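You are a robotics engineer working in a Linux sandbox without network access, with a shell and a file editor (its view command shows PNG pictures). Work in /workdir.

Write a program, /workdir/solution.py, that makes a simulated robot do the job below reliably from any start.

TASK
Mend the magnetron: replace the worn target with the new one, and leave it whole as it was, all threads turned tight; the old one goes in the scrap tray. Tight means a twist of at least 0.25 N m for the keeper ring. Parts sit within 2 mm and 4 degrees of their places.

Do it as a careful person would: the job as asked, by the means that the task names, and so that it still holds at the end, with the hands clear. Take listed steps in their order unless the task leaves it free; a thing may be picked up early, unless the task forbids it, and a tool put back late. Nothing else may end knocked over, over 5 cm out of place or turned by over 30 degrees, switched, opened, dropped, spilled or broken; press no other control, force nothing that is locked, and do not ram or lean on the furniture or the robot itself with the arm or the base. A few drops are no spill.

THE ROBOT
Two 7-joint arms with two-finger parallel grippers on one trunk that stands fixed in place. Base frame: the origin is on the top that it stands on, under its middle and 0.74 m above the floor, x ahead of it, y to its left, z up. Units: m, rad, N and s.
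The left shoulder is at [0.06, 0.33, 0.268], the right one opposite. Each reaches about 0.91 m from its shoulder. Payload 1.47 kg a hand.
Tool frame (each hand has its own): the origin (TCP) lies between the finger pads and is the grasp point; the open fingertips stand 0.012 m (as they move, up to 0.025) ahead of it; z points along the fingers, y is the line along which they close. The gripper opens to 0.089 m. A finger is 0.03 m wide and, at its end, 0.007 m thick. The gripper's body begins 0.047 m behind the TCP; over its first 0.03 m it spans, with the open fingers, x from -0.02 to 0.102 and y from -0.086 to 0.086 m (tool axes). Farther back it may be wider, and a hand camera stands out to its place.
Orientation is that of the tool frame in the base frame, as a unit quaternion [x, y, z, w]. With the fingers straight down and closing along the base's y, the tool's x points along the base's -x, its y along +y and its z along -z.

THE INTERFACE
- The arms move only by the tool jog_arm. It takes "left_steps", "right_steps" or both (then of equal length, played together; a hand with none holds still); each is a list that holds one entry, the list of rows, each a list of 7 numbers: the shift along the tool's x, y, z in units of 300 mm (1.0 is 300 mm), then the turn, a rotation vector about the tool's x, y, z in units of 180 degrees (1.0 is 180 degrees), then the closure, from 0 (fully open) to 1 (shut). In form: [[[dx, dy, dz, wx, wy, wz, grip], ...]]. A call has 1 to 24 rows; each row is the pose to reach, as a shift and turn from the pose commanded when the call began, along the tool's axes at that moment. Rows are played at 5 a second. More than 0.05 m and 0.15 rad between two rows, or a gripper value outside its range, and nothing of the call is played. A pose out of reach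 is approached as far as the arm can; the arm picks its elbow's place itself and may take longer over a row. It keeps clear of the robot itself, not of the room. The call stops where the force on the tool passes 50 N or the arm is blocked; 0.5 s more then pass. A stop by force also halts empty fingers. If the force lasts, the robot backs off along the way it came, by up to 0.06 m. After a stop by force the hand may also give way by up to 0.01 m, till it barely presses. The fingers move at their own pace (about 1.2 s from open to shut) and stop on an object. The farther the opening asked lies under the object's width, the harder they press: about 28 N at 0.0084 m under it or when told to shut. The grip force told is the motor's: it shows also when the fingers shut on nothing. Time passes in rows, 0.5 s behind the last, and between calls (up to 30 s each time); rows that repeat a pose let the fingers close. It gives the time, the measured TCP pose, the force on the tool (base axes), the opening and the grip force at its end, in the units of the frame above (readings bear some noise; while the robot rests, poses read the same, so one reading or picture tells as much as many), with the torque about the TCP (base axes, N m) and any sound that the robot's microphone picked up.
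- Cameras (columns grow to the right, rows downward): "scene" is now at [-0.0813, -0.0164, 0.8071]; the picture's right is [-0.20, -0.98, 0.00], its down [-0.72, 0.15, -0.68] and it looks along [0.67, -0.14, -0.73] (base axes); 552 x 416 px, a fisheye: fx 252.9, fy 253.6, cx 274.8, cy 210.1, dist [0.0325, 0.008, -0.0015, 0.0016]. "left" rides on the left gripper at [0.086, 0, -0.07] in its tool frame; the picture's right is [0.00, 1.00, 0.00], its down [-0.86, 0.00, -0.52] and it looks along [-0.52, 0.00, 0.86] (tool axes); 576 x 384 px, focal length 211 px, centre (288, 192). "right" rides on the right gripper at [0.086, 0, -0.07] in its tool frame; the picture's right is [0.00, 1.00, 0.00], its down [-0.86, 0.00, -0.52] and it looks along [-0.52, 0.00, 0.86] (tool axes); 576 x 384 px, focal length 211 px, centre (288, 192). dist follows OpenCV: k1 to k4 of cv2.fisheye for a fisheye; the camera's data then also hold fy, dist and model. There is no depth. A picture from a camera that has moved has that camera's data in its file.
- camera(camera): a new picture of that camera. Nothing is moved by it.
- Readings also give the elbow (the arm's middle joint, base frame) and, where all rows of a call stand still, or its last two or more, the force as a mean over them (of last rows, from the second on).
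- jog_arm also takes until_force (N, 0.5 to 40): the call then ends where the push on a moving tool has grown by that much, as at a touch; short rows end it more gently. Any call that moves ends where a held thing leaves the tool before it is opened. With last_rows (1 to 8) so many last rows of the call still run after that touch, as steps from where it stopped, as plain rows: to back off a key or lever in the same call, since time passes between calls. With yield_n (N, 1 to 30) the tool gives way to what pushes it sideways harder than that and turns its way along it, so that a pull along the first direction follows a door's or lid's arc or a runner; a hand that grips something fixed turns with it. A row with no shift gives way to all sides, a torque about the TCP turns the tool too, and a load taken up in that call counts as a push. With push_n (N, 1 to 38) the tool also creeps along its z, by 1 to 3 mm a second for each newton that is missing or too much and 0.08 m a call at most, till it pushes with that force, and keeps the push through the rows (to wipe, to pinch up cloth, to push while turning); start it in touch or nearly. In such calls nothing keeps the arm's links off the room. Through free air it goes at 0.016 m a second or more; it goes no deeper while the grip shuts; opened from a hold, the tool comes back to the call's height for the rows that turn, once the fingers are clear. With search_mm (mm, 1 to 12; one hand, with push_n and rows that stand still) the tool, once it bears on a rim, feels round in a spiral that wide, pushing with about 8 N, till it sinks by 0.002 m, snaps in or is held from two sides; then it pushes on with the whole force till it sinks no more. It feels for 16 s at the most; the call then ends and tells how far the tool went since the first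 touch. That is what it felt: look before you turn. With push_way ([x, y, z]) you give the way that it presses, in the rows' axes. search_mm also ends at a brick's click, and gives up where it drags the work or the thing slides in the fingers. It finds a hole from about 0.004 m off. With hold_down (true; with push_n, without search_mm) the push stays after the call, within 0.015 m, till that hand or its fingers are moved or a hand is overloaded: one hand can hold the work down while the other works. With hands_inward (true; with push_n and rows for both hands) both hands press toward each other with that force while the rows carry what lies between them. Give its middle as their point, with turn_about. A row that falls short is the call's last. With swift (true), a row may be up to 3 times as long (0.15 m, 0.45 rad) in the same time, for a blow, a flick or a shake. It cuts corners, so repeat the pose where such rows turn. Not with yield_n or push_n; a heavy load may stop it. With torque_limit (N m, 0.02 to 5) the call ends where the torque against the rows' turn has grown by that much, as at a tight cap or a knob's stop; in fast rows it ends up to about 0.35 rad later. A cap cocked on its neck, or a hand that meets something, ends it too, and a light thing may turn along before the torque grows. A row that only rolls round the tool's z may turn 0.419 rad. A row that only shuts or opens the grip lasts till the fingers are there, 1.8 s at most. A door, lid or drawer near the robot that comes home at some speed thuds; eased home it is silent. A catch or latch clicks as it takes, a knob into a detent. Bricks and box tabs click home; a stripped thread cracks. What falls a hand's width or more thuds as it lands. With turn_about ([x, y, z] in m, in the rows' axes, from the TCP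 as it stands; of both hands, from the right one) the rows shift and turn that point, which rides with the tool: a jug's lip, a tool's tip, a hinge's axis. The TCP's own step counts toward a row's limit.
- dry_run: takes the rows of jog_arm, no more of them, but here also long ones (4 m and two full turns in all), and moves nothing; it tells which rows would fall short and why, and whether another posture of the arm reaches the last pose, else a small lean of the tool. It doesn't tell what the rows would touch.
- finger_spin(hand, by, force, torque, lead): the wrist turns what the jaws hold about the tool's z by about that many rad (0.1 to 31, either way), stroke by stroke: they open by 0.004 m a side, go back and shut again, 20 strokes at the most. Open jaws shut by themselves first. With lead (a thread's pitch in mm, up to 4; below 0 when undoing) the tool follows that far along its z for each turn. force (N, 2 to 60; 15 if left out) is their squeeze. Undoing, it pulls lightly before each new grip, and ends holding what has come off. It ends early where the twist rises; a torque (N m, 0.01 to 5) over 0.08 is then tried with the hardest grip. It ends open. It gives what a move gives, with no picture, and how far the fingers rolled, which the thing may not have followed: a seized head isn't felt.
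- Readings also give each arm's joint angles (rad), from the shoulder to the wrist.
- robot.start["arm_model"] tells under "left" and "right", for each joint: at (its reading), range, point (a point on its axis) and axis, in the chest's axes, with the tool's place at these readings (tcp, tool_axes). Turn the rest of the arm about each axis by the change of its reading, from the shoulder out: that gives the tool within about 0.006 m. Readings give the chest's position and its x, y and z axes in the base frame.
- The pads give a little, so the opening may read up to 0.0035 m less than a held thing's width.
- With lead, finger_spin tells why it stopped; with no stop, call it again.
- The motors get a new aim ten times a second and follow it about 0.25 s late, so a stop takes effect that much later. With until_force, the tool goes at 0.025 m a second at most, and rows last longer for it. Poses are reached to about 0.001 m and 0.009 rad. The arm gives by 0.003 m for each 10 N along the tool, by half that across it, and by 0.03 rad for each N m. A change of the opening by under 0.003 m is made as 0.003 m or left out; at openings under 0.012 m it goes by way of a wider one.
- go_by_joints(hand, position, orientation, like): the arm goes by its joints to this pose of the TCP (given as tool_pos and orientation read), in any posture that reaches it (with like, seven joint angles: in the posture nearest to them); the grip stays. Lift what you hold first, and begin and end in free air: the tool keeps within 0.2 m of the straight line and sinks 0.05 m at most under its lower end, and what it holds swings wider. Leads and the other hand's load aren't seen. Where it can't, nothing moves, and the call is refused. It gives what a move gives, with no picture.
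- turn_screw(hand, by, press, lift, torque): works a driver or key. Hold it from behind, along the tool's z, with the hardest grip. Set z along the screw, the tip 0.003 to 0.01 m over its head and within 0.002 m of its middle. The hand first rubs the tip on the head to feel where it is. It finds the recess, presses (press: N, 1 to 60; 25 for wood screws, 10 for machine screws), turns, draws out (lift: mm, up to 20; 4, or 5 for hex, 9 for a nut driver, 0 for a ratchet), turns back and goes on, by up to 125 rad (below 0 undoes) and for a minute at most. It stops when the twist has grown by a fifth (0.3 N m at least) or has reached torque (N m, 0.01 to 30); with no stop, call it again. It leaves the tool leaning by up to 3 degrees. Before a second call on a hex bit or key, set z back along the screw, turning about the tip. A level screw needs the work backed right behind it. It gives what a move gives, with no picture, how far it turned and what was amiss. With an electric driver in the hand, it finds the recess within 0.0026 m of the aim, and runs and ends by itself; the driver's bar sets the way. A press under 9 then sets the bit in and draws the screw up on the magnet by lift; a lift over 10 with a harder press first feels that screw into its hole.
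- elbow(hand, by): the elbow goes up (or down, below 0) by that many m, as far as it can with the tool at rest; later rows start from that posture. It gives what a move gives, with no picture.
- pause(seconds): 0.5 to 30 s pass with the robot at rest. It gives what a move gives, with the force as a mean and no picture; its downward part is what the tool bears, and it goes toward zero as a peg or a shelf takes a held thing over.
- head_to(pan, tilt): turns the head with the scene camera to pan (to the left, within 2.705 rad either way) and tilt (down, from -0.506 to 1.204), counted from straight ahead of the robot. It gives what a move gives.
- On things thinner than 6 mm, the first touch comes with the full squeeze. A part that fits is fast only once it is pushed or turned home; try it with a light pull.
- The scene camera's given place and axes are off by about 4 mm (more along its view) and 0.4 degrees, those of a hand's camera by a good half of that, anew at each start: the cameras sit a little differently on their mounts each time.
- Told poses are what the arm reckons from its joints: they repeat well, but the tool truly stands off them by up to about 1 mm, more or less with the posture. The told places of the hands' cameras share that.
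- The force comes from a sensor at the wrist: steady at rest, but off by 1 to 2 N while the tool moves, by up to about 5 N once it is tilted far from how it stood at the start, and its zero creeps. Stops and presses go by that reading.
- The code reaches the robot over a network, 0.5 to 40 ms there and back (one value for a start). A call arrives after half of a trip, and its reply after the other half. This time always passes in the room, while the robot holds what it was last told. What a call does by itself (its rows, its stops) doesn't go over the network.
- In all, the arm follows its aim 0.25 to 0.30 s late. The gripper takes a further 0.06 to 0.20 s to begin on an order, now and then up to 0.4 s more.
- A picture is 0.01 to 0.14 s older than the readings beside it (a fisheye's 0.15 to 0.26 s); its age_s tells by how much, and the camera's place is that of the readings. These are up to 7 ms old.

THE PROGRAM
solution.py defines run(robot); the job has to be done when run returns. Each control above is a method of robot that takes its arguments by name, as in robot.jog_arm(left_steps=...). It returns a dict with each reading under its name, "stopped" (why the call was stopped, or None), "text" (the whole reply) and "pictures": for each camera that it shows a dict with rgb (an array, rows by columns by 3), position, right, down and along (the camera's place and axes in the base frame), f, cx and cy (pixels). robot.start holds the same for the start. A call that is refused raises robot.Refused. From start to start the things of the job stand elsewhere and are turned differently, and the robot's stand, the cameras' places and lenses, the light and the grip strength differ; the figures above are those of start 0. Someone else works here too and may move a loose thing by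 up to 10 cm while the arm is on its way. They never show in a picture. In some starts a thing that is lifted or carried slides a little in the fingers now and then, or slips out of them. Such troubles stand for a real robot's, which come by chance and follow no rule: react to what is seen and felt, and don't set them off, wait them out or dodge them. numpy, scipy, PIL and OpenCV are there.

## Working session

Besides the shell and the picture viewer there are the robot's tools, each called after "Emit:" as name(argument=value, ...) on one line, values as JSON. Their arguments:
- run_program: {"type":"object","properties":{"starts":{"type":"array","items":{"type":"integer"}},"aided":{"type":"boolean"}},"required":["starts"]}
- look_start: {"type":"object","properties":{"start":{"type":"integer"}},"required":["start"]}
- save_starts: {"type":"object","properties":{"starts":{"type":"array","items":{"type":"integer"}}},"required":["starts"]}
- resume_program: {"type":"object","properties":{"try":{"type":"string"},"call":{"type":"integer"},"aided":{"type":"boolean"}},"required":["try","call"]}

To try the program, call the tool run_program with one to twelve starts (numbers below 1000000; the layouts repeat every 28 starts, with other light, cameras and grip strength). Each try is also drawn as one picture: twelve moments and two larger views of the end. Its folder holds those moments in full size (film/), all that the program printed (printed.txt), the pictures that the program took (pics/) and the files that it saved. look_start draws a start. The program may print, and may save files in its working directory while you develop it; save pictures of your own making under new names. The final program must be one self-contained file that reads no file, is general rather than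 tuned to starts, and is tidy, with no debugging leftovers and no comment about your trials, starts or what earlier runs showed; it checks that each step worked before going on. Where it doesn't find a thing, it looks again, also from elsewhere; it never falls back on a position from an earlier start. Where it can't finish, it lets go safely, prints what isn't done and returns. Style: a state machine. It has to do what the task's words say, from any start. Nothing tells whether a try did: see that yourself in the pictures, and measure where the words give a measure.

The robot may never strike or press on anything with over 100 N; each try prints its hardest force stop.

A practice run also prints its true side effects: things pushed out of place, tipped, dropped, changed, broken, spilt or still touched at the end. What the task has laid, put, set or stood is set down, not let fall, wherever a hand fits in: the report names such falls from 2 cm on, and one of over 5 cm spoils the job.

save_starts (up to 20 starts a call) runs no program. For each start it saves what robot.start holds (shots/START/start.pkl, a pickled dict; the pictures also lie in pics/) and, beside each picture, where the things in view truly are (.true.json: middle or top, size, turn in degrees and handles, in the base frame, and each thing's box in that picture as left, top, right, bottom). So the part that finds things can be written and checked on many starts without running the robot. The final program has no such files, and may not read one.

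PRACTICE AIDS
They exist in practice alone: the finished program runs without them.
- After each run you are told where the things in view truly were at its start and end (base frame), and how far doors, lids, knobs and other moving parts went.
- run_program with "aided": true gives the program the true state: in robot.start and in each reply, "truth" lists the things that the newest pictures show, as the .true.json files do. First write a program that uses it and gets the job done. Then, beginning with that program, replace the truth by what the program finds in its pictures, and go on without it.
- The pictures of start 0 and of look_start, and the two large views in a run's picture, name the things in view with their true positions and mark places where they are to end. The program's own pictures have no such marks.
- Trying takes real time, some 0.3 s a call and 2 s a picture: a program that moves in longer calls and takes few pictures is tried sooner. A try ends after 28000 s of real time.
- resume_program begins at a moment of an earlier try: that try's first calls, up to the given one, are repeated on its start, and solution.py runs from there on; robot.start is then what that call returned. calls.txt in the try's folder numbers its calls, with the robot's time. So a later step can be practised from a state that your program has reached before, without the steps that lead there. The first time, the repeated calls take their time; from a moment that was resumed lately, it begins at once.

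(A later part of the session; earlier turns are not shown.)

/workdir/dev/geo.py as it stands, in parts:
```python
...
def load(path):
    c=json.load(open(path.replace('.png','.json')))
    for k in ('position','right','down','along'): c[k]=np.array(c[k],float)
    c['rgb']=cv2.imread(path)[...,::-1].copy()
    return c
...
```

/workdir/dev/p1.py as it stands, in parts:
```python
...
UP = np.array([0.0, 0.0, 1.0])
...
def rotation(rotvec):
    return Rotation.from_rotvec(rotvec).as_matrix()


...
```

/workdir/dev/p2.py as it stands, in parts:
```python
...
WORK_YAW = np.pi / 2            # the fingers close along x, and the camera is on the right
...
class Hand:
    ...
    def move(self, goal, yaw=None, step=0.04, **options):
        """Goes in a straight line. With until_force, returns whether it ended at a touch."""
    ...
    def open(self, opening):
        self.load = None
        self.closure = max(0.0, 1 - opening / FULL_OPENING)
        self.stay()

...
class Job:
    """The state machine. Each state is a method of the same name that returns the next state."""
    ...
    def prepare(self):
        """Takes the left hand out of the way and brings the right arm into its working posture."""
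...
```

```bash
cd /workdir && cat dev/p2.py dev/dbg.py
```

```text
# ------------------------------------------------------------------------------------- motion

FULL_OPENING = 0.089
WORK_YAW = np.pi / 2            # the fingers close along x, and the camera is on the right
YAW_RANGE = (0.7, 3.9)          # what the wrist covers in the working posture
WORK_POSTURE = [-1.5, -0.35, 1.5, 1.9, 0.35, 1.25, 1.3]
TRAVEL_HEIGHT = 0.14            # of the TCP, at which the fingertips clear the whole kit
LEFT_LIMIT = 0.0                # the leaflet stands beyond this


class Trouble(Exception):
    """A step didn't go as it should."""


def wrap(angle):
    return (angle + np.pi) % (2 * np.pi) - np.pi


def downward(yaw):
    """The tool's axes with the fingers straight down."""
    return rotation(yaw * UP) @ np.diag([-1.0, 1.0, -1.0])


class Hand:
    """One arm, moved in the base frame. It raises Trouble when it is stopped or loses its load."""

    def __init__(self, robot, side):
        self.robot, self.side = robot, side
        self.yaw, self.load = 0.0, None
        self.read(robot.start)
        self.closure = max(0.0, 1 - self.opening / FULL_OPENING)

    def read(self, reply):
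        self.tcp = np.array(reply[self.side + "_tool_pos"])
        self.axes = Rotation.from_quat(reply[self.side + "_orientation"]).as_matrix()
        self.opening = reply[self.side + "_width"]
        self.force = np.array(reply[self.side + "_wrist_force"])
        self.twist = reply[self.side + "_moment"][2]
        self.stopped = reply.get("stopped")
        self.yaw += wrap(np.arctan2(-self.axes[0, 1], self.axes[1, 1]) - self.yaw)
        if self.load and self.opening < self.load.width - 0.006:
            name, self.load = self.load.name, None
            raise Trouble(f"the {name} has left the fingers")

    def row(self, position, yaw):
        turn = Rotation.from_matrix(self.axes.T @ downward(yaw)).as_rotvec()
        return [*((position - self.tcp) @ self.axes / 0.3), *(turn / np.pi)]

    def jog(self, rows, **options):
        rows = [[*map(float, row), self.closure] for row in rows]
        self.read(self.robot.jog_arm(**{self.side + "_steps": [rows]}, **options))

    def stay(self, rows=1, **options):
        self.jog([[0] * 6] * rows, **options)

    def rest(self):
        self.read(self.robot.pause(seconds=0.5))

    def move(self, goal, yaw=None, step=0.04, **options):
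        """Goes in a straight line. With until_force, returns whether it ended at a touch."""
        goal, yaw = np.array(goal, float), self.yaw if yaw is None else yaw
        for _ in range(8):
            count = 1 + int(max(np.linalg.norm(goal - self.tcp) / step, abs(yaw - self.yaw) / 0.14))
            shares = np.arange(1, min(count, 21) + 1) / count
            self.jog([self.row(self.tcp + share * (goal - self.tcp), self.yaw + share * (yaw - self.yaw))
                      for share in shares], **options)
            if self.stopped and "until_force" in options:
                return True
            if self.stopped or shares[-1] == 1:
                break
        if self.stopped or np.linalg.norm(goal - self.tcp) > 0.005 or abs(yaw - self.yaw) > 0.1:
            raise Trouble(f"the hand didn't get to {np.round(goal, 3)}")
        return False

    def to_height(self, z, **options):
        return self.move([*self.tcp[:2], z], **options)

    def travel(self, goal, yaw=WORK_YAW):
        """Goes to a place over the kit, rising first."""
        if self.tcp[2] < TRAVEL_HEIGHT - 0.01:
            self.to_height(TRAVEL_HEIGHT)
        self.move(goal, yaw)

    def align(self, goal):
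        """Settles over the goal. The arm ignores tiny steps, so each comes with a small bob."""
        yaw = self.yaw
        self.move(goal)
        for _ in range(6):
            if np.linalg.norm((goal - self.tcp)[:2]) < 0.0003:
                break
            self.jog([self.row(goal + 0.0016 * UP, yaw), self.row(goal, yaw)])

    def roll(self, angle, step, **options):
        """Turns about the tool's axis, clockwise from above for a positive angle."""
        count = int(np.ceil(abs(angle) / step))
        self.jog([[0, 0, 0, 0, 0, angle * k / count / np.pi] for k in range(1, count + 1)], **options)

    def open(self, opening):
        self.load = None
        self.closure = max(0.0, 1 - opening / FULL_OPENING)
        self.stay()

    def close_on(self, part):
        self.closure = 1.0
        self.stay()
        if abs(self.opening - part.width) > 0.003:
            raise Trouble(f"the fingers closed to {self.opening:.3f} m, not on the {part.name}")
        self.load = part


def hand_points(opening):
    """Points on the underside of the fingers and of the gripper's body, in the tool frame."""
    finger = [(0, 0), (0.007, 0), (0.012, 0.02), (0.022, 0.035), (0.035, 0.055)]
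    fingers = [[x, side * (opening / 2 + out), tip_length(opening) - back]
               for x in (-0.015, 0, 0.015) for side in (-1, 1) for out, back in finger]
    return np.vstack([fingers, grid(np.linspace(-0.02, 0.102, 8), np.linspace(-0.086, 0.086, 10), [-0.047])])


@dataclass
class Block:
    """An upright obstacle: a box, grown all round by a radius. A hollow one is only its walls."""
    middle: np.ndarray
    top: float
    half: tuple = (0.0, 0.0)
    turn: float = 0.0
    radius: float = 0.0
    hollow: bool = False

    def distance(self, points):
        beyond = np.abs((points[:, :2] - self.middle[:2]) @ rotation(self.turn * UP)[:2, :2]) - self.half
        sideways = np.linalg.norm(np.maximum(beyond, 0), axis=1) + np.minimum(beyond.max(1), 0) - self.radius
        return np.maximum(np.abs(sideways) - 0.003 if self.hollow else sideways, points[:, 2] - self.top).min()


# ------------------------------------------------------------------------------------ the job

TIGHT = 0.25                    # N m that the keeper ring needs
THREAD_START = 0.0645           # height of the ring's foot as the thread takes
TRIES_PER_STEP = 7
SURVEY_PLACES = [(0.56, -0.24), (0.72, -0.22), (0.42, -0.22), (0.56, -0.10), (0.72, -0.10), (0.42, -0.10)]
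FIELD = (np.arange(0.15, 0.95, 0.003), np.arange(-0.42, 0.06, 0.003))
PARKING = {COVER: (-0.22, 0.0), SHIELD: (-0.16, 0.07), RING: (-0.14, -0.03)}    # from the magnetron
SPARE_PLACES = [(-0.12, 0.145), (-0.21, 0.14), (-0.20, -0.07), (0.0, 0.15)]
LIES_ON = {COVER: SHIELD, SHIELD: RING, RING: NEW, NEW: SEAT, WORN: SEAT}


class Goal(Enum):
    BOARD = "on the board"
    TRAY = "in the scrap tray"
    MAGNETRON = "on the magnetron"


PLAN = [(COVER, Goal.BOARD), (SHIELD, Goal.BOARD), (RING, Goal.BOARD), (WORN, Goal.TRAY),
        (NEW, Goal.MAGNETRON), (RING, Goal.MAGNETRON), (SHIELD, Goal.MAGNETRON), (COVER, Goal.MAGNETRON)]


class State(Enum):
    PREPARE = auto()
    SURVEY = auto()
    SIGHT = auto()
    LOCATE = auto()
    GRIP = auto()
    UNSCREW = auto()
    CARRY = auto()
    SET_DOWN = auto()
    SET_ASIDE = auto()
    INSERT = auto()
    SCREW = auto()
    TIGHTEN = auto()
    CHECK = auto()
    RECOVER = auto()
    FINISH = auto()
    DONE = auto()


class Job:
    """The state machine. Each state is a method of the same name that returns the next state."""

    def __init__(self, robot):
        self.robot = robot
        self.hand = Hand(robot, "right")
        camera = robot.start["pictures"]["right"]["position"]
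        self.mount = np.array([*((camera - self.hand.tcp) @ self.hand.axes), 0, 0, 0])
        self.plan = list(PLAN)
        self.tries = 0
        self.axis = self.heading = self.tray = None
        self.poses = {}         # where the parts that aren't on the magnetron were last seen
        self.stack = [SEAT, WORN, RING, SHIELD, COVER]
        self.held = None        # the held part's middle, from the TCP in base axes

    def run(self):
        state = State.PREPARE
        while state is not State.DONE:
            try:
                state = getattr(self, state.name.lower())()
            except (Trouble, self.robot.Refused) as trouble:
                print(f"{state.name}: {trouble}")
                self.tries += 1
                if state is State.FINISH or self.tries > TRIES_PER_STEP + 2:
                    break
                state = State.RECOVER
        for part, goal in self.plan:
            print(f"Not done: the {part.name} is still to be put {goal.value}.")
        if not self.plan:
            print("The target is replaced and the magnetron is whole again.")

    @property
    def part(self):
        return self.plan[0][0]

    @property
    def goal(self):
        return self.plan[0][1]

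    # ---- seeing

    def look(self):
        self.hand.rest()
        picture = self.robot.camera(camera="right")["pictures"]["right"]
        return View(picture, self.hand.tcp, self.hand.axes, self.hand.opening, self.mount)

    def look_at(self, place, ahead, height=TRAVEL_HEIGHT):
        """A view with the TCP that far beyond the place; the camera is 86 mm short of the TCP."""
        self.hand.travel([place[0], min(place[1] + ahead, LEFT_LIMIT), height])
        return self.look()

    def look_around(self, near=None):
        """Yields views of the whole bench, beginning nearest to the given place."""
        places = SURVEY_PLACES
        if near is not None:
            places = sorted(places, key=lambda p: np.hypot(p[0] - near[0], p[1] - near[1]))
        for place in places:
            self.hand.travel([*place, 0.26])
            yield self.look()

    def fitted_pose(self, part):
        return Pose(np.array([*self.axis, part.fitted + part.height / 2]))

    def on_magnetron(self, pose):
        return np.linalg.norm(pose.middle[:2] - self.axis) < 0.008 and pose.middle[2] > 0.055

    def inspect(self, part, guess):
        """Looks closely, from two sides, for the part near the guess. Returns its pose or None,
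        and the view from above."""
        views = [self.look_at(guess.middle, 0.07), self.look_at(guess.middle, -0.015)]
        x, y, z = guess.middle
        around = steps(x, 0.014, 0.002), steps(y, 0.014, 0.002)
        raised = z > 0.055
        pose = match(part, views, grid(*around, steps(z, 0.004, 0.004)), [UP], raised)
        if pose.quality < 0.72 or not raised and part is not SHIELD and part.radius < 0.02:
            highest = 0.1 if np.linalg.norm(guess.middle[:2] - self.axis) < 0.06 else 0.03
            heights = np.arange(part.height / 2, highest + part.radius, 0.004)
            other = match(part, views, grid(*around, heights), leaning_axes(0, 15, 30))
            pose = max(pose, other, key=lambda p: p.quality)
        return pose if pose.quality > 0.6 else None, views[0]

    def find(self, part, guess):
        """Finds the part: where it should be, else near there, else anywhere on the bench."""
        views = self.look_around(None if guess is None else guess.middle)
        if guess is not None:
            pose, view = self.inspect(part, guess)
            if pose:
                return pose
            views = chain([view], views)
        heights = [BOARD + part.height / 2] + [part.fitted + part.height / 2] * (part in self.stack)
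        middles = grid(*FIELD, heights)
        for view in views:
            for guess in candidates(part, view, middles):
                near = np.linalg.norm(middles[:, :2] - guess.middle[:2], axis=1) < 0.012
                pose, _ = self.inspect(part, guess)
                if pose:
                    return pose
                middles = middles[~near]
        raise Trouble(f"can't find the {part.name}")

    def locate_tray(self):
        for view in chain([None] if self.tray else [], self.look_around()):
            tray = find_tray(view) if view else self.tray
            for _ in range(3):
                if tray is None:
                    break
                before, tray = tray, find_tray(self.look_at(tray.middle, 0.04, 0.19))
                if tray and tray.whole and np.linalg.norm(tray.middle - before.middle) < 0.02:
                    self.tray = tray
                    return
        raise Trouble("can't find the scrap tray")

    def note_axis(self, pose):
        moved = np.linalg.norm(pose.middle[:2] - self.axis) > 0.0015
        self.axis = pose.middle[:2] if moved else (self.axis + pose.middle[:2]) / 2

    def measure_hold(self):
        """The held part's pose, which shows how it has slid or tipped in the fingers."""
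        view, hand = self.look(), self.hand
        offsets = grid(steps(0, 0.008, 0.0016), [0], steps(0.003, 0.008, 0.0016))
        axes = [rotation(angle * hand.axes[:, 1]) @ UP for angle in np.radians(steps(0, 36, 6))]
        pose = match(self.part, [view], hand.tcp + self.held + offsets @ hand.axes.T, axes)
        if pose.quality < 0.5:
            raise Trouble(f"can't make out the {self.part.name} in the fingers")
        offset = (pose.middle - hand.tcp) @ hand.axes
        self.held = hand.axes @ (offset * [1, 0, 1])
        return pose, view

    # ---- room to work

    def stack_top(self):
        return self.stack[-1].fitted + self.stack[-1].height

    def obstacles(self):
        pipes = self.axis + rotation(self.heading * UP)[:2, 1] * 0.035
        blocks = [Block(self.axis, PLATE_TOP, (PLATE_HALF, PLATE_HALF), self.heading),
                  Block(pipes, 0.037, (0.019, 0.019), self.heading),
                  Block(self.axis, self.stack_top(), radius=0.029),
                  Block(self.tray.middle, TRAY_RIM, TRAY_HALF, self.tray.turn, hollow=True),
                  Block(np.array([self.axis[0], LEFT_LIMIT + 0.36]), 0.3, (1.0, 0.3))]
        return blocks + [Block(pose.middle, pose.middle[2] + part.height / 2, radius=part.radius)
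                         for part, pose in self.poses.items() if part is not self.part]

    def grip_yaw(self, pose, tcp, opening):
        """The turn of the hand that keeps clear of things and, on a leaning part, closes along
        the line that it leans about."""
        blocks, points = self.obstacles(), hand_points(opening)

        def merit(yaw):
            tool = downward(yaw)
            clearance = min(block.distance(tcp + points @ tool.T) for block in blocks)
            askew = abs(tool[:, 1] @ pose.axis) if pose.tilt > 10 else 0
            return min(clearance, 0.006) - 0.05 * askew - 0.0005 * abs(yaw - WORK_YAW)

        return max(WORK_YAW + np.arange(-9, 24) * 0.1, key=merit)

    def free_place(self):
        """The part's own parking place, or else a spare one, with nothing near."""
        offsets = [PARKING[self.part]] * (self.part in PARKING) + SPARE_PLACES
        blocks = self.obstacles()

        def room(offset):
            point = np.array([[*(self.axis + offset), BOARD]])
            return min(0.05, *(block.distance(point) for block in blocks))

        return self.axis + max(offsets, key=room)

    def tcp_for(self, place, foot):
        """Where the TCP has to be for the held part's foot to be at this place and height."""
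        return np.array([*place, foot + self.part.height / 2]) - self.held

    def foot_height(self):
        return self.hand.tcp[2] + self.held[2] - self.part.height / 2

    def grip_height(self, foot):
        return foot + self.part.bite + tip_length(self.part.width)

    def lower_onto(self, place, floor):
        """Lowers the held part till it touches, then lets go of it."""
        hand = self.hand
        hand.move(self.tcp_for(place, floor + 0.016), step=0.02)
        if not hand.move(self.tcp_for(place, floor - 0.014), step=0.002, until_force=3):
            raise Trouble(f"felt nothing under the {self.part.name}")
        self.poses[self.part] = Pose(np.array([*place, floor + self.part.height / 2]))
        self.release()

    def release(self):
        self.hand.open(self.part.width + 0.013)
        self.hand.to_height(self.hand.tcp[2] + 0.012, step=0.006)

    def regrip_ring(self, yaw, foot):
        self.hand.open(RING.width + 0.013)
        goal = np.array([*self.axis, self.grip_height(foot)])
        self.hand.move(goal, yaw)
        self.hand.align(goal)
        self.hand.close_on(RING)

    # ---- states

    def prepare(self):
        """Takes the left hand out of the way and brings the right arm into its working posture."""
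        left = Hand(self.robot, "left")
        left.to_height(0.40)
        left.move([0.50, 0.18, 0.40])
        self.hand.read(self.robot.go_by_joints(
            hand="right", position=[*SURVEY_PLACES[0], 0.30], like=WORK_POSTURE,
            orientation=Rotation.from_matrix(downward(WORK_YAW)).as_quat().tolist()))
        self.hand.yaw = WORK_YAW
        self.hand.open(FULL_OPENING)
        return State.SURVEY

    def survey(self):
        """Finds the magnetron by its cover and calibrates the camera on it; then the rest."""
        middles = grid(*FIELD, [COVER.fitted + COVER.height / 2])
        for wide in self.look_around():
            found = candidates(COVER, wide, middles)
            if found and found[0].quality > 0.45:
                break
        else:
            raise Trouble("can't find the magnetron")
        views, place = [wide], found[0].middle * [1, 1, 0]
        for yaw, ahead, z in ((WORK_YAW, 0.0, 0.24), (WORK_YAW, 0.07, 0.14), (0.6, 0.0, 0.135),
                              (0.6, 0.06, 0.135), (2.4, 0.0, 0.135), (2.4, 0.06, 0.135),
                              (4.2, 0.06, 0.135), (4.2, 0.0, 0.135), (WORK_YAW, 0.0, 0.135)):
            self.hand.move(place - ahead * downward(yaw)[:, 0] + z * UP, yaw)
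            views.append(self.look())
        mount, pose, error = calibrate(views, self.mount, found[0])
        if error > 0.8:
            raise Trouble("the views of the cover don't agree")
        self.mount, self.axis = mount, pose.middle[:2]
        self.heading = find_heading(views, self.axis)
        self.locate_tray()
        self.poses[NEW] = self.find(NEW, None)
        return State.SIGHT

    def sight(self):
        """Looks at the place that the part is to go to, while the hand is still empty."""
        if self.goal is Goal.TRAY:
            self.locate_tray()
        return State.LOCATE

    def locate(self):
        part = self.part
        guess = self.fitted_pose(part) if part in self.stack else self.poses[part]
        pose = self.poses[part] = self.find(part, guess)
        if part in self.stack and pose.middle[2] > 0.055:
            self.note_axis(pose)
        return State.GRIP

    def grip(self):
        hand, part, pose = self.hand, self.part, self.poses[self.part]
        opening = part.width + 0.013
        mounted = self.on_magnetron(pose)
        foot = pose.middle[2] - part.height / 2
        if mounted and abs(foot - part.fitted) < 0.0025:
            foot = part.fitted
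        elif abs(foot - BOARD) < 0.0025 and pose.tilt < 10:
            foot = BOARD
        goal = np.array([*(self.axis if mounted else pose.middle[:2]), self.grip_height(foot)])
        yaw = WORK_YAW if mounted else self.grip_yaw(pose, goal, opening)
        hand.open(opening)
        hand.travel([*goal[:2], TRAVEL_HEIGHT], yaw)
        hand.align(goal + (part.height - part.bite + 0.008) * UP)
        if hand.move(goal, step=0.004, until_force=4):
            hand.to_height(hand.tcp[2] + 0.0025)
            if hand.tcp[2] - goal[2] > part.height - part.bite:
                raise Trouble(f"the fingers met something above the {part.name}")
        hand.close_on(part)
        self.held = (foot + part.height / 2 - hand.tcp[2]) * UP
        return State.UNSCREW if part is RING and mounted else State.CARRY

    def unscrew(self):
        """Undoes the ring stroke by stroke, pressing down so that the magnetron doesn't turn along,
        and pulls lightly after each stroke to feel whether it is off."""
        hand, foot = self.hand, self.foot_height()
        for stroke in range(12):
            before = hand.tcp[2]
            hand.stay(4, push_n=6, push_way=[0, 0, -1])
            if hand.tcp[2] - before > 0.003:
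                return State.CARRY
            self.regrip_ring(YAW_RANGE[0], foot)
            if stroke == 0:
                hand.roll(-0.5, 0.1, push_n=12)
            hand.roll(hand.yaw - YAW_RANGE[0] - 3.1, 0.3, push_n=5, torque_limit=0.2)
            rise = THREAD_PITCH * (hand.yaw - YAW_RANGE[0]) / (2 * np.pi)
            foot = min(foot + rise, THREAD_START)
        raise Trouble("the keeper ring doesn't come off")

    def carry(self):
        """Lifts the part clear of the magnetron and takes it to its goal."""
        hand, part = self.hand, self.part
        askew = self.poses[part].tilt > 10
        if part in self.stack:
            self.stack.remove(part)
        hand.to_height(hand.tcp[2] + 0.006, step=0.002)
        hand.to_height(self.tcp_for(self.axis, self.stack_top() + 0.016)[2], step=0.012)
        if askew and self.goal is Goal.MAGNETRON:
            return State.SET_ASIDE
        self.place = {Goal.BOARD: self.free_place(), Goal.TRAY: self.tray.middle,
                      Goal.MAGNETRON: self.axis}[self.goal]
        hand.move([*self.place, hand.tcp[2]], WORK_YAW, step=0.02)
        return State.INSERT if self.goal is Goal.MAGNETRON else State.SET_DOWN

    def set_down(self):
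        _, view = self.measure_hold()
        if self.goal is Goal.TRAY:
            floor = grid(*(steps(c, 0.03, 0.005) for c in self.place), [TRAY_FLOOR])
            pixels = view.project(floor[None])
            if view.sample(view.mask("gold"), pixels).sum() < 0.85 * view.sample(view.clear, pixels).sum():
                raise Trouble("the scrap tray isn't where it was")
        self.lower_onto(self.place, TRAY_FLOOR if self.goal is Goal.TRAY else BOARD)
        return State.CHECK

    def set_aside(self):
        """Puts the held part down on the board, to be picked up afresh."""
        hand, place = self.hand, self.free_place()
        clear = self.tcp_for(place, self.stack_top() + 0.016)[2]
        if hand.tcp[2] < clear - 0.002:
            hand.to_height(clear, step=0.006)
        hand.move([*place, hand.tcp[2]], WORK_YAW, step=0.02)
        self.lower_onto(place, BOARD + 0.006)
        return State.SIGHT

    def insert(self):
        """Lowers the part into its place, feeling for it if it stops on a rim."""
        hand, part = self.hand, self.part
        gripped = self.held
        pose, _ = self.measure_hold()
        if pose.tilt > (7 if part is NEW else 4) or np.linalg.norm(self.held - gripped) > 0.0035:
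            raise Trouble(f"the {part.name} has shifted in the fingers")
        home = THREAD_START if part is RING else part.fitted
        hand.align(self.tcp_for(self.axis, self.stack_top() + 0.005))
        if not hand.move(self.tcp_for(self.axis, home - 0.005), step=0.002, until_force=3):
            raise Trouble(f"felt nothing under the {part.name}")
        if self.foot_height() > home + 0.0014:
            hand.stay(4, push_n=5, search_mm=3)
        if self.foot_height() > home + 0.0022:
            raise Trouble(f"the {part.name} doesn't go into its place")
        self.stack.append(part)
        del self.poses[part]
        if part is RING:
            return State.SCREW
        self.release()
        return State.CHECK

    def screw(self):
        """Runs the ring down its thread till the twist rises."""
        hand, foot = self.hand, THREAD_START
        for _ in range(10):
            self.regrip_ring(YAW_RANGE[1], foot)
            hand.roll(3.1, 0.25, push_n=5, torque_limit=0.2)
            foot = max(foot - THREAD_PITCH * (YAW_RANGE[1] - hand.yaw) / (2 * np.pi), RING.fitted)
            if hand.stopped and foot < RING.fitted + 0.001:
                return State.TIGHTEN
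            if hand.stopped:
                break
        raise Trouble("the keeper ring doesn't run down its thread")

    def tighten(self):
        """Turns slowly, pressing down, till the wrist reads a twist well over the one asked for."""
        hand = self.hand
        for yaw in (2.6, 3.2, 2.0):
            self.regrip_ring(yaw, RING.fitted)
            hand.roll(0.6, 0.025, push_n=12, torque_limit=1.5 * TIGHT)
            if hand.stopped:
                self.release()
                return State.CHECK
        raise Trouble("the keeper ring doesn't get tight")

    def check(self):
        """Looks whether the part has ended where it belongs."""
        part = self.part
        mounted = self.goal is Goal.MAGNETRON
        wanted = self.fitted_pose(part) if mounted else self.poses[part]
        pose = self.find(part, wanted)
        off = pose.middle - wanted.middle
        if mounted:
            good = np.linalg.norm(off[:2]) < 0.003 and abs(off[2]) < 0.002 and pose.tilt < 6
        elif self.goal is Goal.TRAY:
            good = np.linalg.norm(off[:2]) < 0.025 and off[2] < 0.015
        else:
            good = off[2] < 0.005 and pose.tilt < 10
        if not (good and mounted):
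            self.poses[part] = pose
        if not good:
            raise Trouble(f"the {part.name} isn't {self.goal.value} as it should be")
        if mounted:
            self.note_axis(pose)
        self.plan.pop(0)
        self.tries = 0
        return State.SIGHT if self.plan else State.FINISH

    def recover(self):
        """Frees the hand without dropping anything, so that the step can begin anew."""
        hand = self.hand
        if hand.load and hand.load not in self.stack:
            self.set_aside()
        elif self.axis is not None and self.plan:
            if hand.tcp[2] < TRAVEL_HEIGHT:
                hand.open(max(hand.opening, self.part.width) + 0.013)
            if self.part not in self.stack:
                self.poses[self.part] = Pose(np.array([*hand.tcp[:2], BOARD + self.part.height / 2]))
        if self.tries > TRIES_PER_STEP:
            return State.FINISH
        return State.SIGHT if NEW in self.poses or NEW in self.stack else State.SURVEY

    def finish(self):
        self.hand.travel([*self.hand.tcp[:2], 0.25], self.hand.yaw)
        return State.DONE


def run(robot):
    Job(robot).run()


# ======== development wrapper ========
import pickle as _pk, time as _time
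np.set_printoptions(precision=4,suppress=True,linewidth=200)
_S={'n':0,'t':0,'truth':{}}
_read=Hand.read
def _r(self,reply):
    _S['t']=reply.get('time',_S['t'])
    if reply.get('stopped') and VERB: print(f"      stop t={_S['t']:.0f} z={reply[self.side+'_tool_pos'][2]} F={reply[self.side+'_wrist_force']} Mz={reply[self.side+'_moment'][2]}",reply['stopped'][:110])
    _read(self,reply)
Hand.read=_r
def _look(self):
    self.hand.rest(); rep=self.robot.camera(camera='right'); pic=rep['pictures']['right']; _S['n']+=1
    for t in rep.get('truth',[]): _S['truth'][t['name']]=t
    _pk.dump((_S.get('state','')+' '+(self.part.name if self.plan else ''),self.hand.tcp,self.hand.axes,self.hand.opening,dict(pic,mount=self.mount),rep.get('truth',[])),open(f"k{_S['n']:02d}.pkl",'wb'))
    return View(pic,self.hand.tcp,self.hand.axes,self.hand.opening,self.mount)
Job.look=_look
def _cmp(part,p):
    T=_S['truth'].get(part.name)
    return f"{part.name} {np.round(p.middle,4)} tilt {p.tilt:.0f} q {p.quality:.2f}"+(f" | err {np.round((p.middle-T['centre'])*1e3,1)} tilt {T['tilt']}" if T else '')
_match=match
def match(part,views,middles,axes,*a):
    t=_time.process_time(); p=_match(part,views,middles,axes,*a)
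    if _S.get('incal') is None: print(f"    k{_S['n']} match[{len(axes)}] {_cmp(part,p)} {_time.process_time()-t:.1f}s")
    return p
_cal=calibrate
def calibrate(v,m,p):
    _S['incal']=1; r=_cal(v,m,p); del _S['incal']; print('    calib',np.round((r[0]-m)*1e3,1),r[1].middle,'err %.2f'%r[2]); return r
for _st in State:
    if _st is State.DONE: continue
    def _w(f,name):
        def g(self):
            _S['state']=name
            if name in('LOCATE','UNSCREW','SCREW','TIGHTEN','RECOVER','SET_ASIDE','FINISH'): print(f"{name.lower()} {self.part.name if self.plan else ''} t={_S['t']:.0f}")
            return f(self)
        return g
    setattr(Job,_st.name.lower(),_w(getattr(Job,_st.name.lower()),_st.name))
_rel=Job.release
def _release(self):
    print(f"    release foot {self.foot_height():.4f} held {np.round(self.held*1e3,1)} F {self.hand.force} Mz {self.hand.twist} yaw {self.hand.yaw:.2f}"); _rel(self)
Job.release=_release
VERB=True
```

```bash
cd /workdir && ls runs | tail -5; cat runs/022_start9/printed.txt | cut -c1-200 | head -120
```

```text
019_start9
020_start1
021_start1
022_start1
022_start9
    calib [-0.2 -0.7 -0.6  2.3  1.5 -3.1] [ 0.5603 -0.1905  0.0945] err 0.31
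    k15 match[1] new target [ 0.5829 -0.2869  0.0135] tilt 2 q 0.88 | err [-0.1  0.1 -1.5] tilt 0 0.1s
    k15 match[13] new target [ 0.5829 -0.2869  0.0135] tilt 2 q 0.90 | err [-0.1  0.1 -1.5] tilt 0 0.4s
locate dust cover t=50
    k17 match[1] dust cover [ 0.5602 -0.1907  0.0946] tilt 0 q 0.86 | err [ 0.2 -0.7 -0.4] tilt 0 0.1s
    k18 match[13] dust cover [ 0.3401 -0.1904  0.1154] tilt 1 q 0.83 | err [ 0.1 -0.4 -0.6] tilt 0 0.1s
      stop t=77 z=0.0451 F=[-0.1, -0.5, 0.4] Mz=0.01 stopped in row 11 (right hand): the force on the tool changed by as much as was asked; the commanded pose now 
    release foot 0.0075 held [  0.1   0.1 -25.1] F [-0.1 -0.5  0.4] Mz 0.01 yaw 1.57
    k20 match[1] dust cover [ 0.3403 -0.1908  0.0201] tilt 1 q 0.90 | err [ 0.3 -0.8 -0.9] tilt 0 0.1s
locate ground shield t=84
    k22 match[1] ground shield [ 0.5603 -0.1905  0.0641] tilt 1 q 0.90 | err [ 0.3 -0.5 -0.9] tilt 0 0.1s
    k23 match[13] ground shield [ 0.4003 -0.1199  0.118 ] tilt 1 q 0.90 | err [ 0.3  0.1 -1. ] tilt 1 0.1s
      stop t=114 z=0.051 F=[-0.3, -0.4, 0.4] Mz=0.01 stopped in row 11 (right hand): the force on the tool changed by as much as was asked; the commanded pose now 
    release foot 0.0074 held [  0.    1.  -20.6] F [-0.3 -0.4  0.4] Mz 0.01 yaw 1.57
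    k25 match[1] ground shield [ 0.3998 -0.1214  0.0303] tilt 2 q 0.89 | err [ 0.8 -0.4 -0.7] tilt 0 0.1s
locate keeper ring t=121
    k27 match[1] keeper ring [ 0.5604 -0.1902  0.0698] tilt 2 q 0.78 | err [ 0.4 -0.2 -0.2] tilt 0 0.1s
unscrew keeper ring t=135
      stop t=261 z=0.1194 F=[-0.4, -0.9, 0.0] Mz=0.0 stopped in row 2 (right hand): the held thing left the tool; the commanded pose is now the measured one
CARRY: the keeper ring has left the fingers
recover keeper ring t=261
locate keeper ring t=263
    k29 match[1] keeper ring [ 0.5579 -0.1833  0.0176] tilt 6 q 0.32 | err [ -4.1   4.7 -59.4] tilt 9 0.1s
    k29 match[13] keeper ring [ 0.5624 -0.1889  0.0761] tilt 9 q 0.85 | err [ 0.4 -0.9 -0.9] tilt 9 1.5s
unscrew keeper ring t=282
    k30 match[13] keeper ring [ 0.4202 -0.2208  0.1008] tilt 1 q 0.98 | err [ 0.2 -0.8 -0.2] tilt 0 0.1s
      stop t=293 z=0.0344 F=[-0.3, -0.8, 0.3] Mz=0.02 stopped in row 10 (right hand): the force on the tool changed by as much as was asked; the commanded pose now 
    release foot 0.0082 held [  0.   -0.4 -16.2] F [-0.3 -0.8  0.3] Mz 0.02 yaw 1.57
    k32 match[1] keeper ring [ 0.4202 -0.2196  0.0166] tilt 0 q 0.99 | err [ 0.2 -0.6 -1.4] tilt 0 0.1s
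locate worn target t=304
    k35 match[1] worn target [ 0.5598 -0.1903  0.0696] tilt 2 q 0.90 | err [-0.2 -0.3 -1.4] tilt 0 0.1s
Traceback (most recent call last):
  File "solution.py", line 957, in run
    Job(robot).run()
    ~~~~~~~~~~~~~~^^
  File "solution.py", line 564, in run
    state = getattr(self, state.name.lower())()
  File "solution.py", line 993, in g
    return f(self)
  File "solution.py", line 843, in carry
    self.place = {Goal.BOARD: self.free_place(), Goal.TRAY: self.tray.middle,
                              ~~~~~~~~~~~~~~~^^
  File "solution.py", line 703, in free_place
    offsets = [PARKING[self.part]] * (self.part in PARKING) + SPARE_PLACES
               ~~~~~~~^^^^^^^^^^^
KeyError: Part(name='worn target', radius=0.0162, height=0.013, rims=(0.012, 0.0008), marks=((0.0071, 0.013, 1), (0.0112, 0.013, 1)), colours=('gold', 'copper'), fitted=0.064, width=0.033, bite=0.005)
```

```bash
cd /workdir && wc -l runs/022_start9/calls.txt; sed -n 60,175p runs/022_start9/calls.txt | cut -c1-220
```

```text
256 runs/022_start9/calls.txt
60 63.4 s jog_arm
61 65.1 s jog_arm
62 66.5 s jog_arm
63 67.7 s jog_arm
64 68.7 s jog_arm
65 71.5 s jog_arm
66 72.5 s pause
67 72.6 s camera
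68 74.1 s jog_arm
69 76.8 s jog_arm
70 78.0 s jog_arm
71 79.0 s jog_arm
72 80.2 s jog_arm
73 81.2 s jog_arm
74 82.2 s pause
75 82.2 s camera
76 83.4 s jog_arm
77 84.5 s pause
78 84.5 s camera
79 86.4 s jog_arm
80 87.4 s pause
81 87.4 s camera
82 88.6 s jog_arm
83 89.7 s pause
84 89.7 s camera
85 91.2 s jog_arm
86 92.0 s jog_arm
87 92.8 s jog_arm
88 93.7 s jog_arm
89 94.7 s jog_arm
90 95.7 s jog_arm
91 96.7 s jog_arm
92 97.7 s jog_arm
93 98.7 s jog_arm
94 101.1 s jog_arm
95 103.0 s jog_arm
96 104.4 s jog_arm
97 105.8 s jog_arm
98 108.2 s jog_arm
99 109.2 s pause
100 109.3 s camera
101 110.8 s jog_arm
102 113.5 s jog_arm
103 114.5 s jog_arm
104 115.5 s jog_arm
105 116.5 s jog_arm
106 117.7 s jog_arm
107 118.7 s pause
108 118.8 s camera
109 120.0 s jog_arm
110 121.0 s pause
111 121.0 s camera
112 122.7 s jog_arm
113 123.7 s pause
114 123.8 s camera
115 125.0 s jog_arm
116 126.0 s pause
117 126.0 s camera
118 127.3 s jog_arm
119 128.1 s jog_arm
120 129.0 s jog_arm
121 130.0 s jog_arm
122 131.0 s jog_arm
123 133.0 s jog_arm
124 134.9 s jog_arm
125 136.3 s jog_arm
126 138.8 s jog_arm
127 140.8 s jog_arm
128 141.6 s jog_arm
129 142.6 s jog_arm
130 144.5 s jog_arm
131 146.1 s jog_arm
132 148.5 s jog_arm
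133 149.9 s jog_arm
134 151.5 s jog_arm
135 156.3 s jog_arm
136 157.3 s jog_arm
137 158.1 s jog_arm
138 159.1 s jog_arm
139 161.0 s jog_arm
140 163.8 s jog_arm
141 165.2 s jog_arm
142 166.8 s jog_arm
143 171.6 s jog_arm
144 172.6 s jog_arm
145 173.4 s jog_arm
146 175.2 s jog_arm
147 177.9 s jog_arm
148 179.3 s jog_arm
149 180.8 s jog_arm
150 185.5 s jog_arm
151 186.5 s jog_arm
152 187.3 s jog_arm
153 188.3 s jog_arm
154 189.3 s jog_arm
155 190.3 s jog_arm
156 191.3 s jog_arm
157 192.3 s jog_arm
158 193.3 s jog_arm
159 195.2 s jog_arm
160 198.1 s jog_arm
161 199.5 s jog_arm
162 201.1 s jog_arm
163 205.9 s jog_arm
164 206.9 s jog_arm
165 207.7 s jog_arm
166 208.7 s jog_arm
167 209.7 s jog_arm
168 210.7 s jog_arm
169 211.7 s jog_arm
170 213.4 s jog_arm
171 216.2 s jog_arm
172 217.6 s jog_arm
173 219.2 s jog_arm
174 224.0 s jog_arm
175 225.1 s jog_arm
```

```bash
cd /workdir && python3 -c "
import pickle,numpy as np,json,glob
np.set_printoptions(precision=4,suppress=True)
s=pickle.load(open('shots/0/start.pkl','rb'))
m=s['arm_model']['right']
print(m.keys())
for k,v in m.items():
    if k=='joints':
        for j in v: print(j)
    else: print(k,v)
for i in range(28):
    T={}
    for f in glob.glob(f'shots/{i}/pics/*.true.json'):
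        d=json.load(open(f))
        for t in (d if isinstance(d,list) else d.get('things',[])): T[t['name']]=t
    o=[]
    for n in ('new target','scrap tray'):
        if n in T:
            c=T[n].get('centre') or T[n].get('top'); o.append('%s (%.3f %.3f) r=%.3f'%(n[:3],c[0],c[1],np.hypot(c[0]-.06,c[1]+.33)))
    print(i,*o)
"; cat dev/data.py
```

```text
dict_keys(['at', 'range', 'point', 'axis', 'slides', 'tcp', 'tool_axes'])
at [-1.07111, -0.57142, 0.64315, 2.07275, 0.33091, 1.54584, 2.62463]
range [[-3.05433, 3.05433], [-2.02458, 2.05949], [-3.05433, 3.05433], [-0.05236, 3.15905], [-3.05433, 3.05433], [-1.65806, 3.10669], [-3.05433, 3.05433]]
point [[0.06, -0.33, 0.0], [0.06, -0.33, 0.0], [-0.0159, -0.1909, 0.2465], [0.0286, -0.2068, 0.2692], [0.3403, -0.3553, 0.3338], [0.3403, -0.3553, 0.3338], [0.4063, -0.3928, 0.2368]]
axis [[0.0, 0.0, 1.0], [0.8778, 0.4791, 0.0], [-0.2591, 0.4748, 0.8411], [0.4608, 0.8261, -0.3244], [0.8688, -0.4945, -0.0252], [0.4947, 0.8691, 0.0004], [0.0, 0.0005, -1.0]]
slides [False, False, False, False, False, False, False]
tcp [0.4063, -0.3927, 0.087]
tool_axes [[-1.0, 0.0005, 0.0], [0.0005, 1.0, 0.0005], [0.0, 0.0005, -1.0]]
0 new (0.754 -0.232) r=0.701 scr (0.660 -0.110) r=0.639
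1 new (0.561 -0.293) r=0.502
2 new (0.708 -0.282) r=0.650 scr (0.708 -0.141) r=0.675
3 new (0.690 -0.298) r=0.631 scr (0.660 -0.110) r=0.639
4 new (0.697 -0.284) r=0.639 scr (0.660 -0.110) r=0.639
5 new (0.750 -0.272) r=0.692
6 new (0.633 -0.271) r=0.576 scr (0.665 -0.161) r=0.628
7 new (0.609 -0.211) r=0.562 scr (0.660 -0.110) r=0.639
8 new (0.671 -0.272) r=0.614 scr (0.660 -0.110) r=0.639
9 new (0.583 -0.287) r=0.525
10 new (0.713 -0.256) r=0.657 scr (0.754 -0.155) r=0.716
11 new (0.713 -0.217) r=0.663 scr (0.660 -0.110) r=0.639
12 new (0.671 -0.299) r=0.612 scr (0.690 -0.151) r=0.655
13 new (0.682 -0.286) r=0.624 scr (0.660 -0.110) r=0.639
14 new (0.730 -0.300) r=0.671 scr (0.645 -0.124) r=0.620
15 new (0.658 -0.259) r=0.602 scr (0.654 -0.130) r=0.627
16 new (0.674 -0.263) r=0.618 scr (0.710 -0.110) r=0.686
17 new (0.557 -0.094) r=0.550
18 new (0.677 -0.271) r=0.620
19 new (0.756 -0.158) r=0.717 scr (0.677 -0.299) r=0.618
20 new (0.758 -0.257) r=0.702
21 new (0.672 -0.299) r=0.613
22 new (0.669 -0.244) r=0.615
23 new (0.763 -0.227) r=0.711 scr (0.660 -0.110) r=0.639
24 new (0.621 -0.231) r=0.570 scr (0.660 -0.110) r=0.639
25 new (0.759 -0.281) r=0.701 scr (0.732 -0.154) r=0.695
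26 new (0.766 -0.183) r=0.721 scr (0.659 -0.184) r=0.617
27 new (0.523 -0.294) r=0.464 scr (0.658 -0.272) r=0.601
import pickle,glob,numpy as np
def shots(run):
    out={}
    for f in sorted(glob.glob(f'/workdir/runs/{run}/k*.pkl')):
        tag,p,R,w,c,T=pickle.load(open(f,'rb'))
        out[int(f.split('/k')[-1][:-4])]=dict(tag=tag,p=p,R=R,w=w,c=c,T={t['name']:t for t in T})
    return out
```

```bash
cd /workdir && cp dev/p2.py dev/p2_old.py && cat > dev/e30.py <<'EOF'

def tool_axes(att):
    return rotation(att * [1, 1, 0]) @ rotation(att * UP) @ np.diag([-1.0, 1.0, -1.0])
def attitude(yaw, lean=0.0):
    return np.array([-lean*np.sin(yaw), lean*np.cos(yaw), yaw])
def run(robot):
    job=Job(robot); job.prepare(); h=job.hand
    h.move([0.42,-0.19,0.16],WORK_YAW)
    def row(p,att):
        turn = Rotation.from_matrix(h.axes.T @ tool_axes(att)).as_rotvec()
        return [*map(float,((np.array(p) - h.tcp) @ h.axes / 0.3)), *map(float,(turn / np.pi)),0.0]
    first=True
    def dr(path):
        nonlocal first
        r=robot.dry_run(right_steps=[[row(*q) for q in path]])
        if first: print({k:v for k,v in r.items() if k!='pictures'}); first=False
        return r['text']
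    for y in (-0.30,-0.19,-0.10,-0.02):
        for x in (0.30,0.26,0.22,0.18):
            print('near',x,y,dr([([x,y,0.14],attitude(WORK_YAW)),([x,y,0.035],attitude(WORK_YAW))])[:230])
    for x,y in ((0.36,-0.25),(0.38,-0.05),(0.66,-0.27)):
        for yaw in (0.8,1.57,2.36,3.14,3.9,4.6):
            print('lean',x,y,yaw,dr([([x,y,0.14],attitude(min(yaw,3))),([x,y,0.14],attitude(yaw)),([x,y,0.14],attitude(yaw,-0.44)),([x,y,0.14],attitude(yaw,0.6)),([x,y,0.14],attitude(yaw,1.13)),([x,y,0.035],attitude(yaw,1.13))])[:230])
EOF
cat dev/p1.py dev/p2_old.py dev/e30.py > solution.py
```

```text
(no output)
```

Emit:
run_program(starts=[1], aided=true)

```text
start 1: the program ran to its end; ended at 9 s after 39 calls; force stops 0; side effects: none; picture: runs/023_start1/film.png
truly, at the start (base frame, m): new target middle [0.561, -0.293, 0.014], turned -175.0 degrees; ground shield middle [0.51, -0.19, 0.065], turned 0.0 degrees; dust cover middle [0.51, -0.19, 0.095], turned 0.0 degrees; scrap top [0.763, -0.214, 0.012], turned 70.0 degrees; magnetron leaflet middle [0.613, 0.172, 0.133], turned 7.0 degrees; grey kit board middle [0.51, -0.13, 0.004], turned 0.0 degrees; magnetron middle [0.51, -0.19, 0.038], turned 0.0 degrees
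truly, at the end (base frame, m): new target middle [0.561, -0.293, 0.014], turned -175.0 degrees; ground shield middle [0.51, -0.19, 0.065], turned 0.0 degrees; dust cover middle [0.51, -0.19, 0.095], turned 0.0 degrees; scrap top [0.763, -0.214, 0.012], turned 70.0 degrees; magnetron middle [0.51, -0.19, 0.038], turned 0.0 degrees; grey kit board middle [0.51, -0.13, 0.004], turned 0.0 degrees; magnetron leaflet middle [0.613, 0.172, 0.133], turned 7.0 degrees; scrap tray middle [0.763, -0.214, 0.022], turned 70.0 degrees
72, 0.133], 'size': [0.42, 0.193, 0.265], 'yaw': 7.0, 'tilt': 0, 'foot_top_z': [0.0, 0.265]}, {'name': 'scrap tray', 'centre': [0.763, -0.214, 0.022], 'size': [0.11, 0.1, 0.028], 'yaw': 70.0, 'tilt': 0, 'foot_top_z': [0.008, 0.036]}]}
near 0.3 -0.3 every row is in reach
near 0.26 -0.3 every row is in reach
near 0.22 -0.3 right hand would fall short: row 2 (row 2: joint 2, 4 at its end (1 is at the shoulder); short by 0.024 m and 0.0 rad; another posture of the arm reaches the last pose)
near 0.18 -0.3 right hand would fall short: row 1, 2 (row 1: the arm would meet the robot's body; short by 0.022 m and 0.0 rad; no clear posture reaches the last pose from here)
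near 0.3 -0.19 every row is in reach
near 0.26 -0.19 every row is in reach
near 0.22 -0.19 every row is in reach
near 0.18 -0.19 right hand would fall short: row 2 (row 2: the arm would meet the robot's body; short by 0.016 m and 0.0 rad; another posture of the arm reaches the last pose)
near 0.3 -0.1 every row is in reach
near 0.26 -0.1 every row is in reach
near 0.22 -0.1 every row is in reach
near 0.18 -0.1 every row is in reach
near 0.3 -0.02 every row is in reach
near 0.26 -0.02 every row is in reach
near 0.22 -0.02 every row is in reach
near 0.18 -0.02 every row is in reach
lean 0.36 -0.25 0.8 every row is in reach
lean 0.36 -0.25 1.57 every row is in reach
lean 0.36 -0.25 2.36 every row is in reach
lean 0.36 -0.25 3.14 right hand would fall short: row 5, 6 (row 5: the arm would meet the robot's body; short by 0.0 m and 0.087 rad; no clear posture reaches the last pose from here; it does with the tool turned by [-0.087, -0.192, -0.175] rad about 
lean 0.36 -0.25 3.9 right hand would fall short: row 5, 6 (row 5: the arm would meet the robot's body; short by 0.0 m and 0.087 rad; another posture of the arm reaches the last pose)
lean 0.36 -0.25 4.6 every row is in reach
lean 0.38 -0.05 0.8 every row is in reach
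lean 0.38 -0.05 1.57 every row is in reach
lean 0.38 -0.05 2.36 every row is in reach
lean 0.38 -0.05 3.14 every row is in reach
lean 0.38 -0.05 3.9 every row is in reach
lean 0.38 -0.05 4.6 every row is in reach
lean 0.66 -0.27 0.8 right hand would fall short: row 5, 6 (row 5: the arm is stretched; short by 0.002 m and 0.576 rad; no clear posture reaches the last pose from here)
lean 0.66 -0.27 1.57 every row is in reach
lean 0.66 -0.27 2.36 every row is in reach
lean 0.66 -0.27 3.14 every row is in reach
lean 0.66 -0.27 3.9 every row is in reach
lean 0.66 -0.27 4.6 every row is in reach
```

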